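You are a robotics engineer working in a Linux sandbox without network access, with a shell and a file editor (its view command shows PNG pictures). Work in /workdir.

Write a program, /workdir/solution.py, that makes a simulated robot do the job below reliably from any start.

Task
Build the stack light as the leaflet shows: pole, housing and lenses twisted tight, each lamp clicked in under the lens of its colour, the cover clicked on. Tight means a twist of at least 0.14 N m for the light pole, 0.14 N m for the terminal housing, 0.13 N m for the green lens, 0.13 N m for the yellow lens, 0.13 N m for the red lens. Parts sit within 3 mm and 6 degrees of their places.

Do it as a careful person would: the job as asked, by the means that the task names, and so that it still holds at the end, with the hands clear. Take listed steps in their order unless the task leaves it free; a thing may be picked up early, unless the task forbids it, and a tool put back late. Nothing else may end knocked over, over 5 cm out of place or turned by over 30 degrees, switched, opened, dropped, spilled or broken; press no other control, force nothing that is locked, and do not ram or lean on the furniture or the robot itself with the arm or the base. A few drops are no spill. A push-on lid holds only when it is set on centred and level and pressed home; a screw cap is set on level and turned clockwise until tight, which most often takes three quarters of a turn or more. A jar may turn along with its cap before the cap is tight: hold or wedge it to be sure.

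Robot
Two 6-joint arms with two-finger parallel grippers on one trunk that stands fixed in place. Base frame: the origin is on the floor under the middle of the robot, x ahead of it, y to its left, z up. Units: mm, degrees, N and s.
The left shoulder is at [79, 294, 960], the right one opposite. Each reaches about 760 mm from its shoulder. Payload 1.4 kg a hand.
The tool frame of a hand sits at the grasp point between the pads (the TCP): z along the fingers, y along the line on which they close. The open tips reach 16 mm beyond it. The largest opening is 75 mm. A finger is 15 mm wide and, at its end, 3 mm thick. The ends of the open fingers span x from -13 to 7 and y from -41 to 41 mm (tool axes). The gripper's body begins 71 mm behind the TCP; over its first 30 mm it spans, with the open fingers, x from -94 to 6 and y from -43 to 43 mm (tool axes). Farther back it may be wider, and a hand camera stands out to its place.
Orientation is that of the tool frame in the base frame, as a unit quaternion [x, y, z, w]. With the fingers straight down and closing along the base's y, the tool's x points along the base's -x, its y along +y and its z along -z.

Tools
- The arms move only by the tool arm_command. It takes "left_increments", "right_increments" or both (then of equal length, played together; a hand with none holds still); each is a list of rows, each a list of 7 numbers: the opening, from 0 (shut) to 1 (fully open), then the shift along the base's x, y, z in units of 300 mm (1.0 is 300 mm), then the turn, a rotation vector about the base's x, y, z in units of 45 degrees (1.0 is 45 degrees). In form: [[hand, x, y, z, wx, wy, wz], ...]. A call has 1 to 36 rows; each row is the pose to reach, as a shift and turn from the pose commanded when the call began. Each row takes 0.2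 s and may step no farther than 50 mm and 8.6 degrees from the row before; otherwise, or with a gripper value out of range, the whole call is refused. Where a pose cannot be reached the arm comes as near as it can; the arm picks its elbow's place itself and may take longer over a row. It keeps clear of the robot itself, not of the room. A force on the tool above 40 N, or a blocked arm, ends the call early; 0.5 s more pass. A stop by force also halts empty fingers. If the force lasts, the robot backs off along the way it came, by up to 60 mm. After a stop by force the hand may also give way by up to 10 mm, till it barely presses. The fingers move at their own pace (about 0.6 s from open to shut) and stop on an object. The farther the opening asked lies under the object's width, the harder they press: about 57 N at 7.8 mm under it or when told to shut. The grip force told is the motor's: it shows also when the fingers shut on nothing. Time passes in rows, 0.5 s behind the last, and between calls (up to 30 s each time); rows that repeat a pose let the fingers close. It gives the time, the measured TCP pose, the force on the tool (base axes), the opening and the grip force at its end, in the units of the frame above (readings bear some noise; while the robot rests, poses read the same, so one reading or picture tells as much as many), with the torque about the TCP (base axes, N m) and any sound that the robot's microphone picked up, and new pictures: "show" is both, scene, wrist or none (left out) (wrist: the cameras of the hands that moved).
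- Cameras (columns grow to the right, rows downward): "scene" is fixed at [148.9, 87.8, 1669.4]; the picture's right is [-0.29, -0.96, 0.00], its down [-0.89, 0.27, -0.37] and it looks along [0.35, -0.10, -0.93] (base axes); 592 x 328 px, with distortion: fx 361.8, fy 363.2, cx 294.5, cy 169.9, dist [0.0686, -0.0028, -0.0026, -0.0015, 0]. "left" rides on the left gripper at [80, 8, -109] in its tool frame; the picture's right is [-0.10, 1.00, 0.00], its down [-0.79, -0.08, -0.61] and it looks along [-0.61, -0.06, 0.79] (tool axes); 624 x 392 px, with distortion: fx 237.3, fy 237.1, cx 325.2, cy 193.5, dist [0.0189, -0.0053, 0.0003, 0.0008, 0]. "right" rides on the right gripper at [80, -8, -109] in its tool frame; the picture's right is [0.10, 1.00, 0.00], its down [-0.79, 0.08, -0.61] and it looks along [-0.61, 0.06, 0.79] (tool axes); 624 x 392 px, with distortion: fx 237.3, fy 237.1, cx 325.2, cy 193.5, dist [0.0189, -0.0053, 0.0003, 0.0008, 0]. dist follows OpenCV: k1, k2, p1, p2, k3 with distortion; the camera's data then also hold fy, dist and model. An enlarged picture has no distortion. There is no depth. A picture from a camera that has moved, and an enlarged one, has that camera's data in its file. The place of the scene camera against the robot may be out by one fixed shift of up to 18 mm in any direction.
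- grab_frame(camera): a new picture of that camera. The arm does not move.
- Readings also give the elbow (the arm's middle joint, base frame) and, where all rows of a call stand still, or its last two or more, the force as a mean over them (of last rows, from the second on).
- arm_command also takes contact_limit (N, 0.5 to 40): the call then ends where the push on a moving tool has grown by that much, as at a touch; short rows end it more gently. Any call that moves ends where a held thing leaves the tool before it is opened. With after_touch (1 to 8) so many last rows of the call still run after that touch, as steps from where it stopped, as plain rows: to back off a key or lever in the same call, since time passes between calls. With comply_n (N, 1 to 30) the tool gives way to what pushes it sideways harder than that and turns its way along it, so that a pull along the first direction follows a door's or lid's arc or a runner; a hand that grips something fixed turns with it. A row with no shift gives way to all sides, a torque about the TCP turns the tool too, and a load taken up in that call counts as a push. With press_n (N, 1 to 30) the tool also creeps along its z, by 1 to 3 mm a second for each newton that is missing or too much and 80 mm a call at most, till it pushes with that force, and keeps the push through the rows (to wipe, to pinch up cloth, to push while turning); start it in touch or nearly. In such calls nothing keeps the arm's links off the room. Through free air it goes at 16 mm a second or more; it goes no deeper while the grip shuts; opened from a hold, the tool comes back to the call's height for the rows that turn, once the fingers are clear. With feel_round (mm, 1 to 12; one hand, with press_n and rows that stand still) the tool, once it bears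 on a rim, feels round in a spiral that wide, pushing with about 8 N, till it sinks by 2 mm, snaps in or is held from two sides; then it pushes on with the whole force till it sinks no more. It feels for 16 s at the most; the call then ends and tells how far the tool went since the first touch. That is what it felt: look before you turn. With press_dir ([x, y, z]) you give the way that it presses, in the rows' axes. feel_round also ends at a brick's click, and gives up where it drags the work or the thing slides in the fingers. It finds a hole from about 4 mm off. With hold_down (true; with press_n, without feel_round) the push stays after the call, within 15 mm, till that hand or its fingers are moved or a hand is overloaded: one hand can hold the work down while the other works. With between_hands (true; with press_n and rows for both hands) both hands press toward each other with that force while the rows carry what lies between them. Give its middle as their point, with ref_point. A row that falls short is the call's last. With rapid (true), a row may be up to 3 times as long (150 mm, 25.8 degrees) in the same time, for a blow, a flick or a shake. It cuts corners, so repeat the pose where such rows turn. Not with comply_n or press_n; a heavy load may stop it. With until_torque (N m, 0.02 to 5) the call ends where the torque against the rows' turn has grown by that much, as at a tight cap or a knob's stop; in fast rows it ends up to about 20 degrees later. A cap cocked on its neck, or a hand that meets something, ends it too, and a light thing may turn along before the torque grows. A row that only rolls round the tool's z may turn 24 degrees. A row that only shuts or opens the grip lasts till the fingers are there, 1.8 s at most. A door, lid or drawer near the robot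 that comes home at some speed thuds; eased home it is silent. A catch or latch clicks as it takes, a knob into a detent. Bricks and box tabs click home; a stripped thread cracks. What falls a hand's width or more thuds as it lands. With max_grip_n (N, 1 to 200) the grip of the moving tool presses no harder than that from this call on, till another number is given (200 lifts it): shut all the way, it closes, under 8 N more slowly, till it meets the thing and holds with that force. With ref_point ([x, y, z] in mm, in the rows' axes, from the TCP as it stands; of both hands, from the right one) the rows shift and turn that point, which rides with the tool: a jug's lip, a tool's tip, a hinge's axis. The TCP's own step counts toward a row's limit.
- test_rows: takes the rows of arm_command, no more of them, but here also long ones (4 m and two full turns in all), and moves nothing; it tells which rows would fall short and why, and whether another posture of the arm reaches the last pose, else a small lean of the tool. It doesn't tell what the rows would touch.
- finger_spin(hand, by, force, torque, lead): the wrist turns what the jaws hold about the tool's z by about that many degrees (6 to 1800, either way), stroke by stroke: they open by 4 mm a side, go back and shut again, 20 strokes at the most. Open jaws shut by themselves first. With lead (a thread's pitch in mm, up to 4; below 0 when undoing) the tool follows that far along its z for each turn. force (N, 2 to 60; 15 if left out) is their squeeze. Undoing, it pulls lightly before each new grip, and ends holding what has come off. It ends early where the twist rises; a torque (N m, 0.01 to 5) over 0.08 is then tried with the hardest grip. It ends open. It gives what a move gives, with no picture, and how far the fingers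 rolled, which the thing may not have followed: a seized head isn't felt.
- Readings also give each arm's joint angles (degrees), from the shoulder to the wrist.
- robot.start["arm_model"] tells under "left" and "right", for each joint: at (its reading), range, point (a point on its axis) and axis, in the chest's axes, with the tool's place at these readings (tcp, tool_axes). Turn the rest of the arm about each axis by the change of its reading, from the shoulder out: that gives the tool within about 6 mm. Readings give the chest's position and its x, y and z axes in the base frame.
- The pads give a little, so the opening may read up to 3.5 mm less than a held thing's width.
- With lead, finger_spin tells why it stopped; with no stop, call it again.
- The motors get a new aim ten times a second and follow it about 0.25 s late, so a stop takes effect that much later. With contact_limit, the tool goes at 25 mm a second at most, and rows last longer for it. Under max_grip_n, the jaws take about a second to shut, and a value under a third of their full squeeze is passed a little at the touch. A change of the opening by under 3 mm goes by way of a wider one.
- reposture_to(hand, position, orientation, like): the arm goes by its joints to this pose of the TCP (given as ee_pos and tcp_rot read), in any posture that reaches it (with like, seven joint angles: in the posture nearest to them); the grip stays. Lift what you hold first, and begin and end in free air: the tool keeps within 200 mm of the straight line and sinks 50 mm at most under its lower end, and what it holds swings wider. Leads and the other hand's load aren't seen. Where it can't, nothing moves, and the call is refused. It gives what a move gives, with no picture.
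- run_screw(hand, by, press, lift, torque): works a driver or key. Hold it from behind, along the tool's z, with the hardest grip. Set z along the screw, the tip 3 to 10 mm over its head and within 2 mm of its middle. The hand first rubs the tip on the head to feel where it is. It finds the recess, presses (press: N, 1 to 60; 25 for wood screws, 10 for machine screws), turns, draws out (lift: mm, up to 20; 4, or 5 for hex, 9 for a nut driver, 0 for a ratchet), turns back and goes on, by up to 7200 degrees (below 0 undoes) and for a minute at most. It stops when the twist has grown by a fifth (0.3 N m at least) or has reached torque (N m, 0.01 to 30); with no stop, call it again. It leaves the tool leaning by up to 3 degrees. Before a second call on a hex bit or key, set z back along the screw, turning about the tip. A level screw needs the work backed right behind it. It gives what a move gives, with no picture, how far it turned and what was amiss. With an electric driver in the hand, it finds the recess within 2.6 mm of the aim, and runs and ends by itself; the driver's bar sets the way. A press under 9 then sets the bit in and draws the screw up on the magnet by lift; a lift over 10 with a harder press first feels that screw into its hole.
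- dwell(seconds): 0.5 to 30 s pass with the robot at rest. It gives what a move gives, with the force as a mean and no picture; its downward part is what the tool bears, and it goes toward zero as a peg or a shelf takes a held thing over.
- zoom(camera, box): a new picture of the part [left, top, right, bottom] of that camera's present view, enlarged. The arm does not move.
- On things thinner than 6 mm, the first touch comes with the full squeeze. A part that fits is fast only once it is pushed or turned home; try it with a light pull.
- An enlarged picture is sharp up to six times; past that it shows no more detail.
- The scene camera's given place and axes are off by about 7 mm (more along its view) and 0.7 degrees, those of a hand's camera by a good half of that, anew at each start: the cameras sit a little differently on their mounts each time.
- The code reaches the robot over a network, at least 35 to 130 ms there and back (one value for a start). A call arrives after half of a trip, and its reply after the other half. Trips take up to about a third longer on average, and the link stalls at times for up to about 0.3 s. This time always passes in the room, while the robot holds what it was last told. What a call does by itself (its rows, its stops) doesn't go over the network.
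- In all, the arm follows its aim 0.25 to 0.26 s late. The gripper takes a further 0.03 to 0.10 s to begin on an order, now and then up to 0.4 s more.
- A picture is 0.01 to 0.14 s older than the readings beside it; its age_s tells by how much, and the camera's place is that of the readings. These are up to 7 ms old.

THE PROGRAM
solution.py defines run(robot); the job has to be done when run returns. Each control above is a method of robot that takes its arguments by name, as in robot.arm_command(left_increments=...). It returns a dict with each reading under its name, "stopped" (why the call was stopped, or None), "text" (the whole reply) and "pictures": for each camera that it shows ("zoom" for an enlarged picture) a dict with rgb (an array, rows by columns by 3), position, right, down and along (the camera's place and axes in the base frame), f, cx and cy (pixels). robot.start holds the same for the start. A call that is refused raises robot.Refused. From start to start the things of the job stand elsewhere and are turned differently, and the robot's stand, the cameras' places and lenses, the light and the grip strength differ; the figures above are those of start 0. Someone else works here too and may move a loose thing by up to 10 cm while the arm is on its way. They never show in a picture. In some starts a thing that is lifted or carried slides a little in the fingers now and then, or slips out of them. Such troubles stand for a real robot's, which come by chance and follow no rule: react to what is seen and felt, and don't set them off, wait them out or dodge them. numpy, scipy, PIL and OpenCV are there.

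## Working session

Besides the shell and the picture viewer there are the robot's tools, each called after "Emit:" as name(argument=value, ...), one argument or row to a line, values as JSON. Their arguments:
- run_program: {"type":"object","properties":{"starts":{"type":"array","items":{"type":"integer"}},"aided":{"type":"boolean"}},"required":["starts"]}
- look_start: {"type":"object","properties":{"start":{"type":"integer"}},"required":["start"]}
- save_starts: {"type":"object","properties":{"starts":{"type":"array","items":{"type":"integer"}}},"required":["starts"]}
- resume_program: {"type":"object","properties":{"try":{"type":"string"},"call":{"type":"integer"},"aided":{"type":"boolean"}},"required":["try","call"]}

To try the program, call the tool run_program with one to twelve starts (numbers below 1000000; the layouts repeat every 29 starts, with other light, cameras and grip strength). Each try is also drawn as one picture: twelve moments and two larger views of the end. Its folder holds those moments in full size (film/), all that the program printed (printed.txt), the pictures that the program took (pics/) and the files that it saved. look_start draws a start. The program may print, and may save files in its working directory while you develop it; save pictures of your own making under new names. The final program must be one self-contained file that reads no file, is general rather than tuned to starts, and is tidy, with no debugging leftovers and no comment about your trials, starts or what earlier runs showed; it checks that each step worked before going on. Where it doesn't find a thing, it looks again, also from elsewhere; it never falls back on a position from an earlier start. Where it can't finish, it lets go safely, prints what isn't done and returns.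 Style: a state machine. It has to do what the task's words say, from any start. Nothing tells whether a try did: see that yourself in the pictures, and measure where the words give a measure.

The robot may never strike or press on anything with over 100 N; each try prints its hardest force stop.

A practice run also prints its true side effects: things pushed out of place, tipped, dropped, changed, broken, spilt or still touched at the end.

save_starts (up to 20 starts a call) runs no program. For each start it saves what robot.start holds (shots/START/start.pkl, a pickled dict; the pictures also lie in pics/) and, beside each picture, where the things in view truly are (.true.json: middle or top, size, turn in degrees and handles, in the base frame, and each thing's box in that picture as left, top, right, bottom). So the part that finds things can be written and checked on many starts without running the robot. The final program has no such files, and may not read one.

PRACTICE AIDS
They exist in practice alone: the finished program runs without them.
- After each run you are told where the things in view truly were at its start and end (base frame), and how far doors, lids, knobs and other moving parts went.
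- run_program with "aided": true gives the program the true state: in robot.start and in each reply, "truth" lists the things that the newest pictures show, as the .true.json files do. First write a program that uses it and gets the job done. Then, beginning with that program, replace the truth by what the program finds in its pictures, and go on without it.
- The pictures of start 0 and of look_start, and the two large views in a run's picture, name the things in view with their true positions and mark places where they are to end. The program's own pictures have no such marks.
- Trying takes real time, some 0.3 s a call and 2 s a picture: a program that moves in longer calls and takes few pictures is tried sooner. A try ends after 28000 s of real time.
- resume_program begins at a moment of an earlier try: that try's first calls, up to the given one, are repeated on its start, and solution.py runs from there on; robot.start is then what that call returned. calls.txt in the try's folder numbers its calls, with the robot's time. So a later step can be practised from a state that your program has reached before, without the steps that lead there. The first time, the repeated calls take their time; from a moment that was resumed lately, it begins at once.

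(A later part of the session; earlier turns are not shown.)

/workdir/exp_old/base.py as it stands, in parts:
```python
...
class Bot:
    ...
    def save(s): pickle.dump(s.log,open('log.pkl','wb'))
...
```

View /workdir/dev/end045.png

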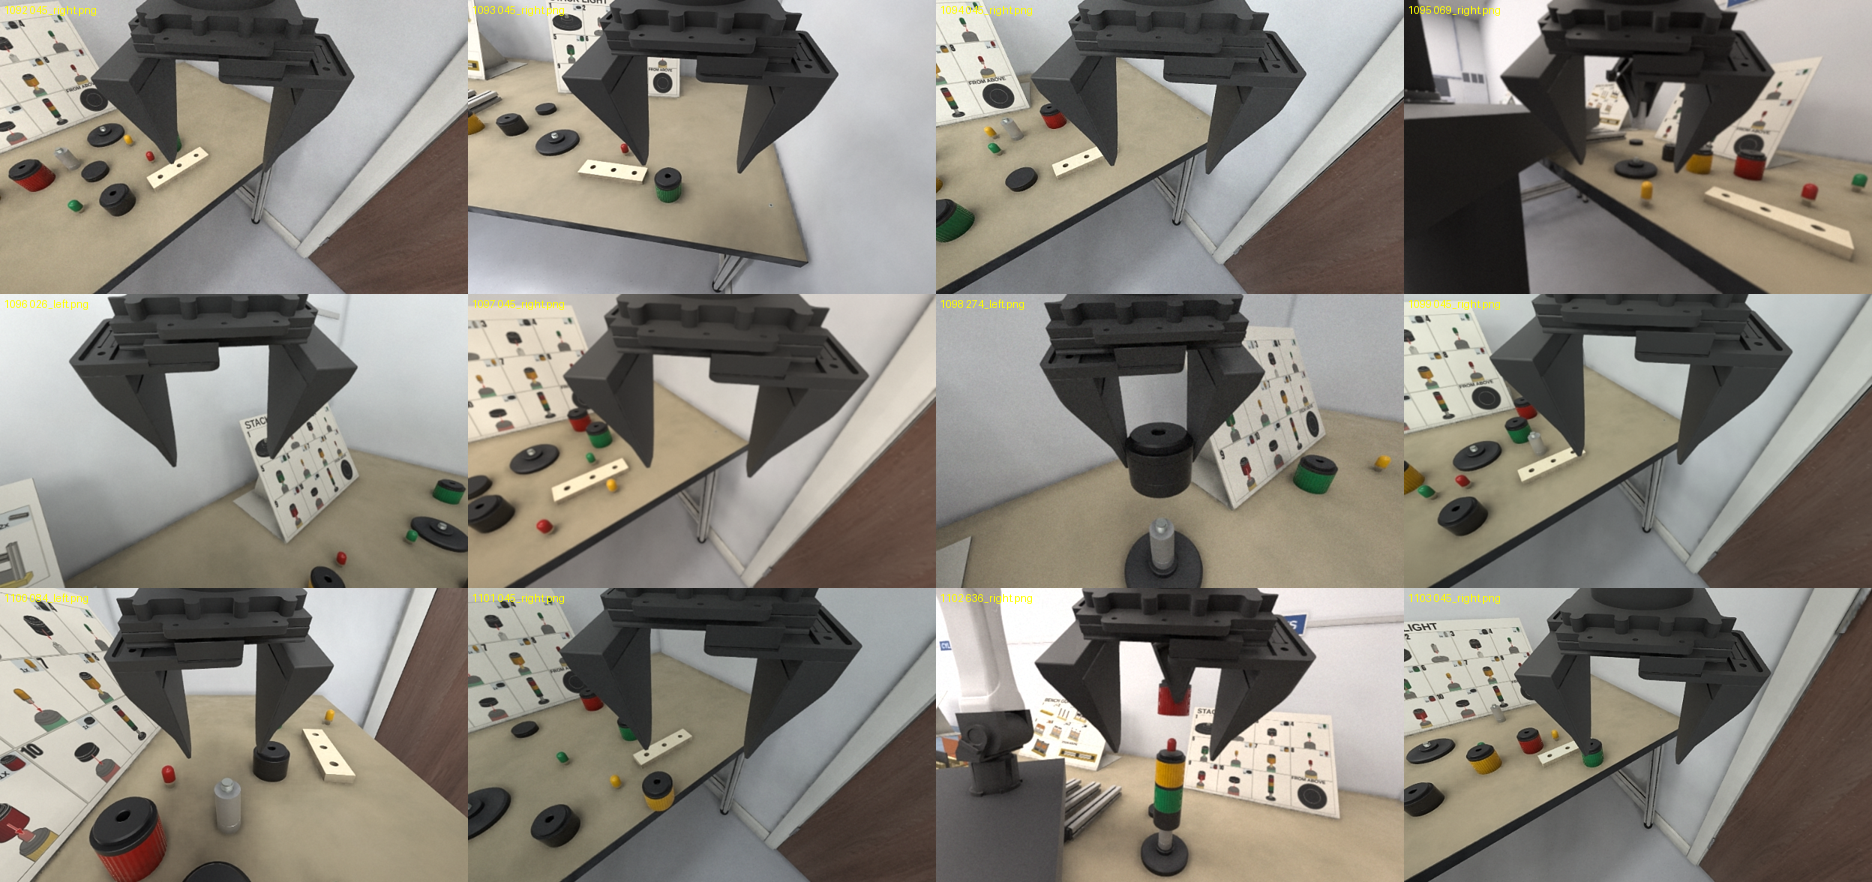

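```bash
cd /workdir; python3 - <<'P'
import glob,os
from PIL import Image,ImageDraw
W,H=390,245
sheet=Image.new('RGB',(4*W,6*H))
for k,d in enumerate(sorted(glob.glob('runs/045_*'))):
    fs=sorted(glob.glob(d+'/pics/*.png'),key=lambda p:int(os.path.basename(p).split('_')[0]))
    for j,f in enumerate(([p for p in fs if 'zoom' not in p][-1],fs[-1])):
        im=Image.open(f).convert('RGB').rotate(180).resize((W,H)); ImageDraw.Draw(im).text((4,4),d[-4:]+' '+os.path.basename(f),fill='yellow')
        n=2*k+j; sheet.paste(im,(n%4*W,n//4*H))
sheet.save('dev/end045b.png')
P
```

```text
(no output)
```

View /workdir/dev/end045b.png

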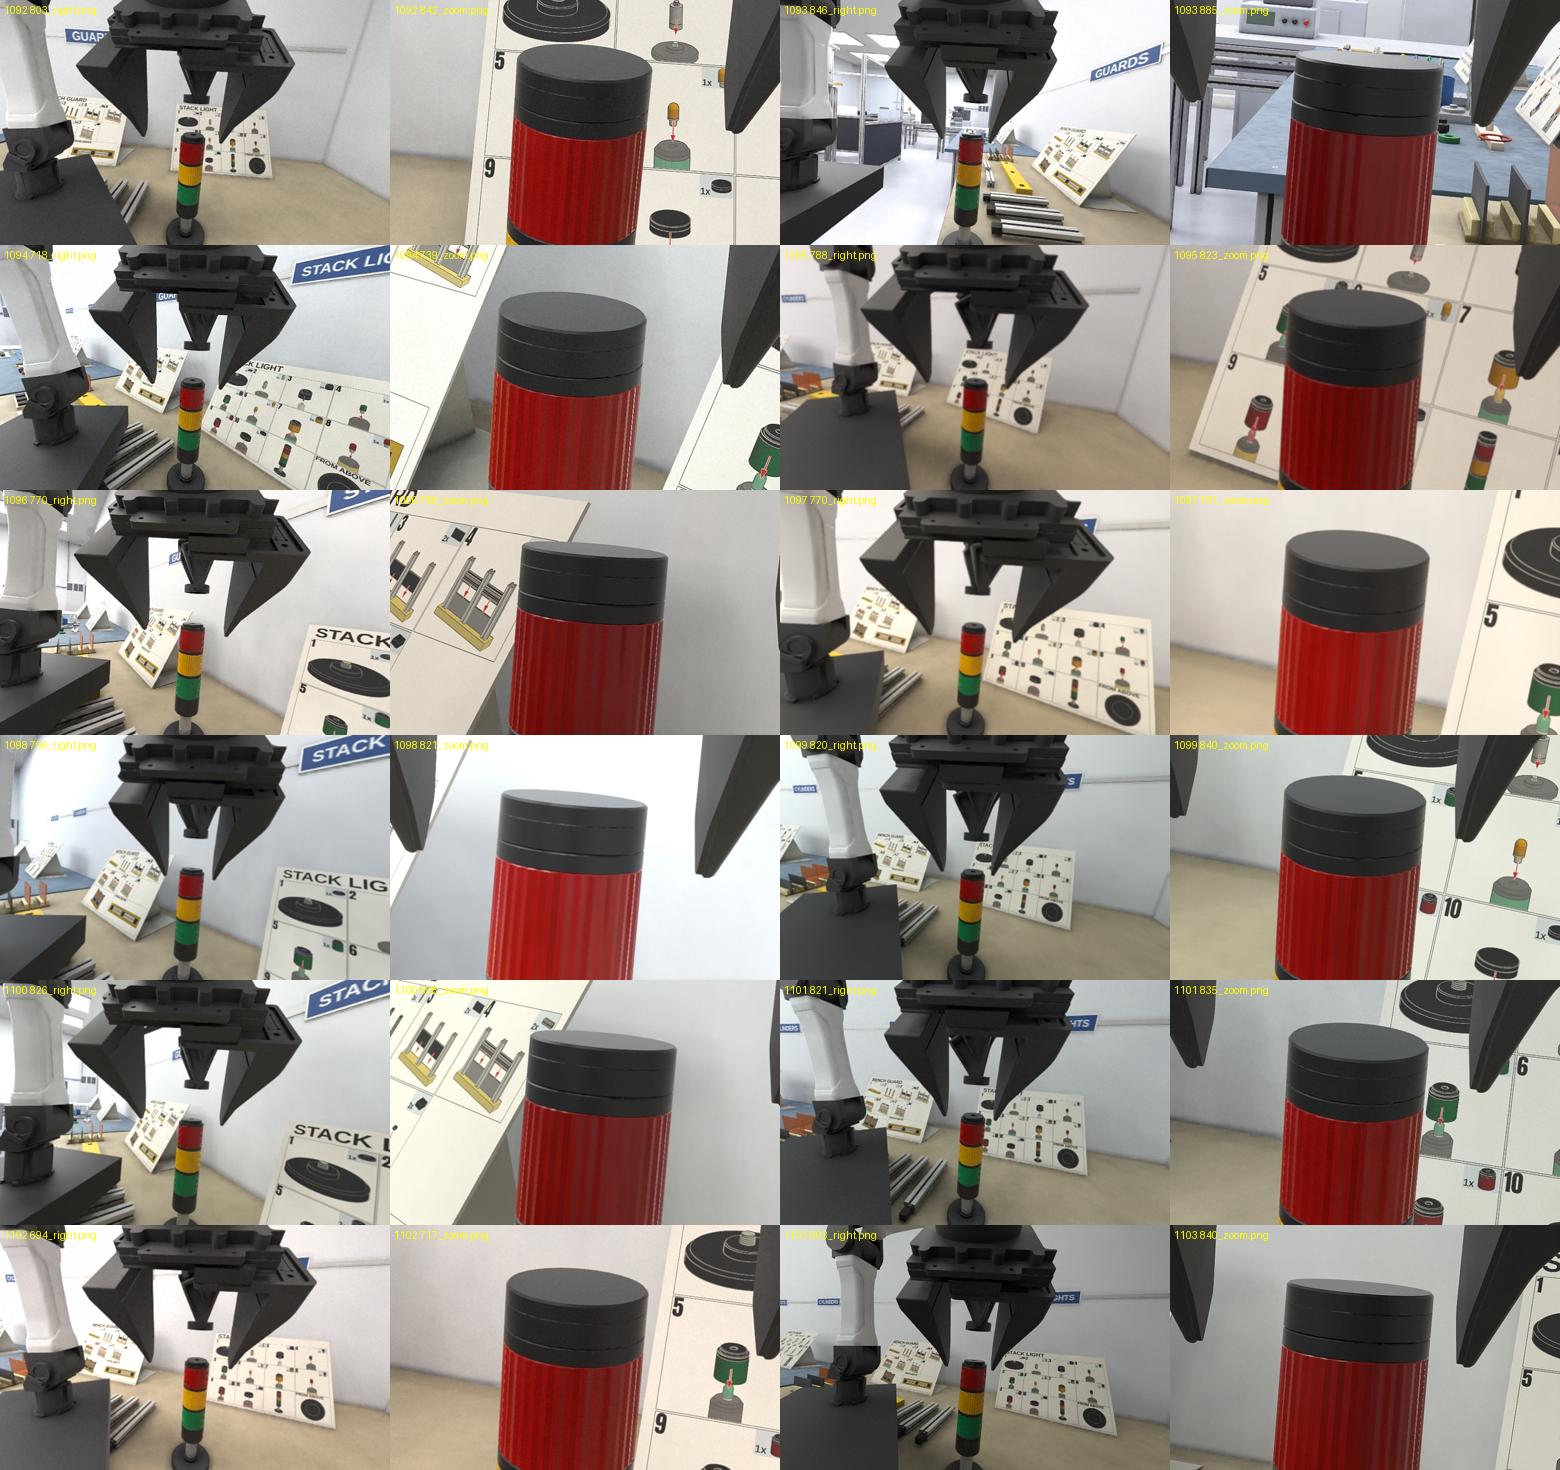

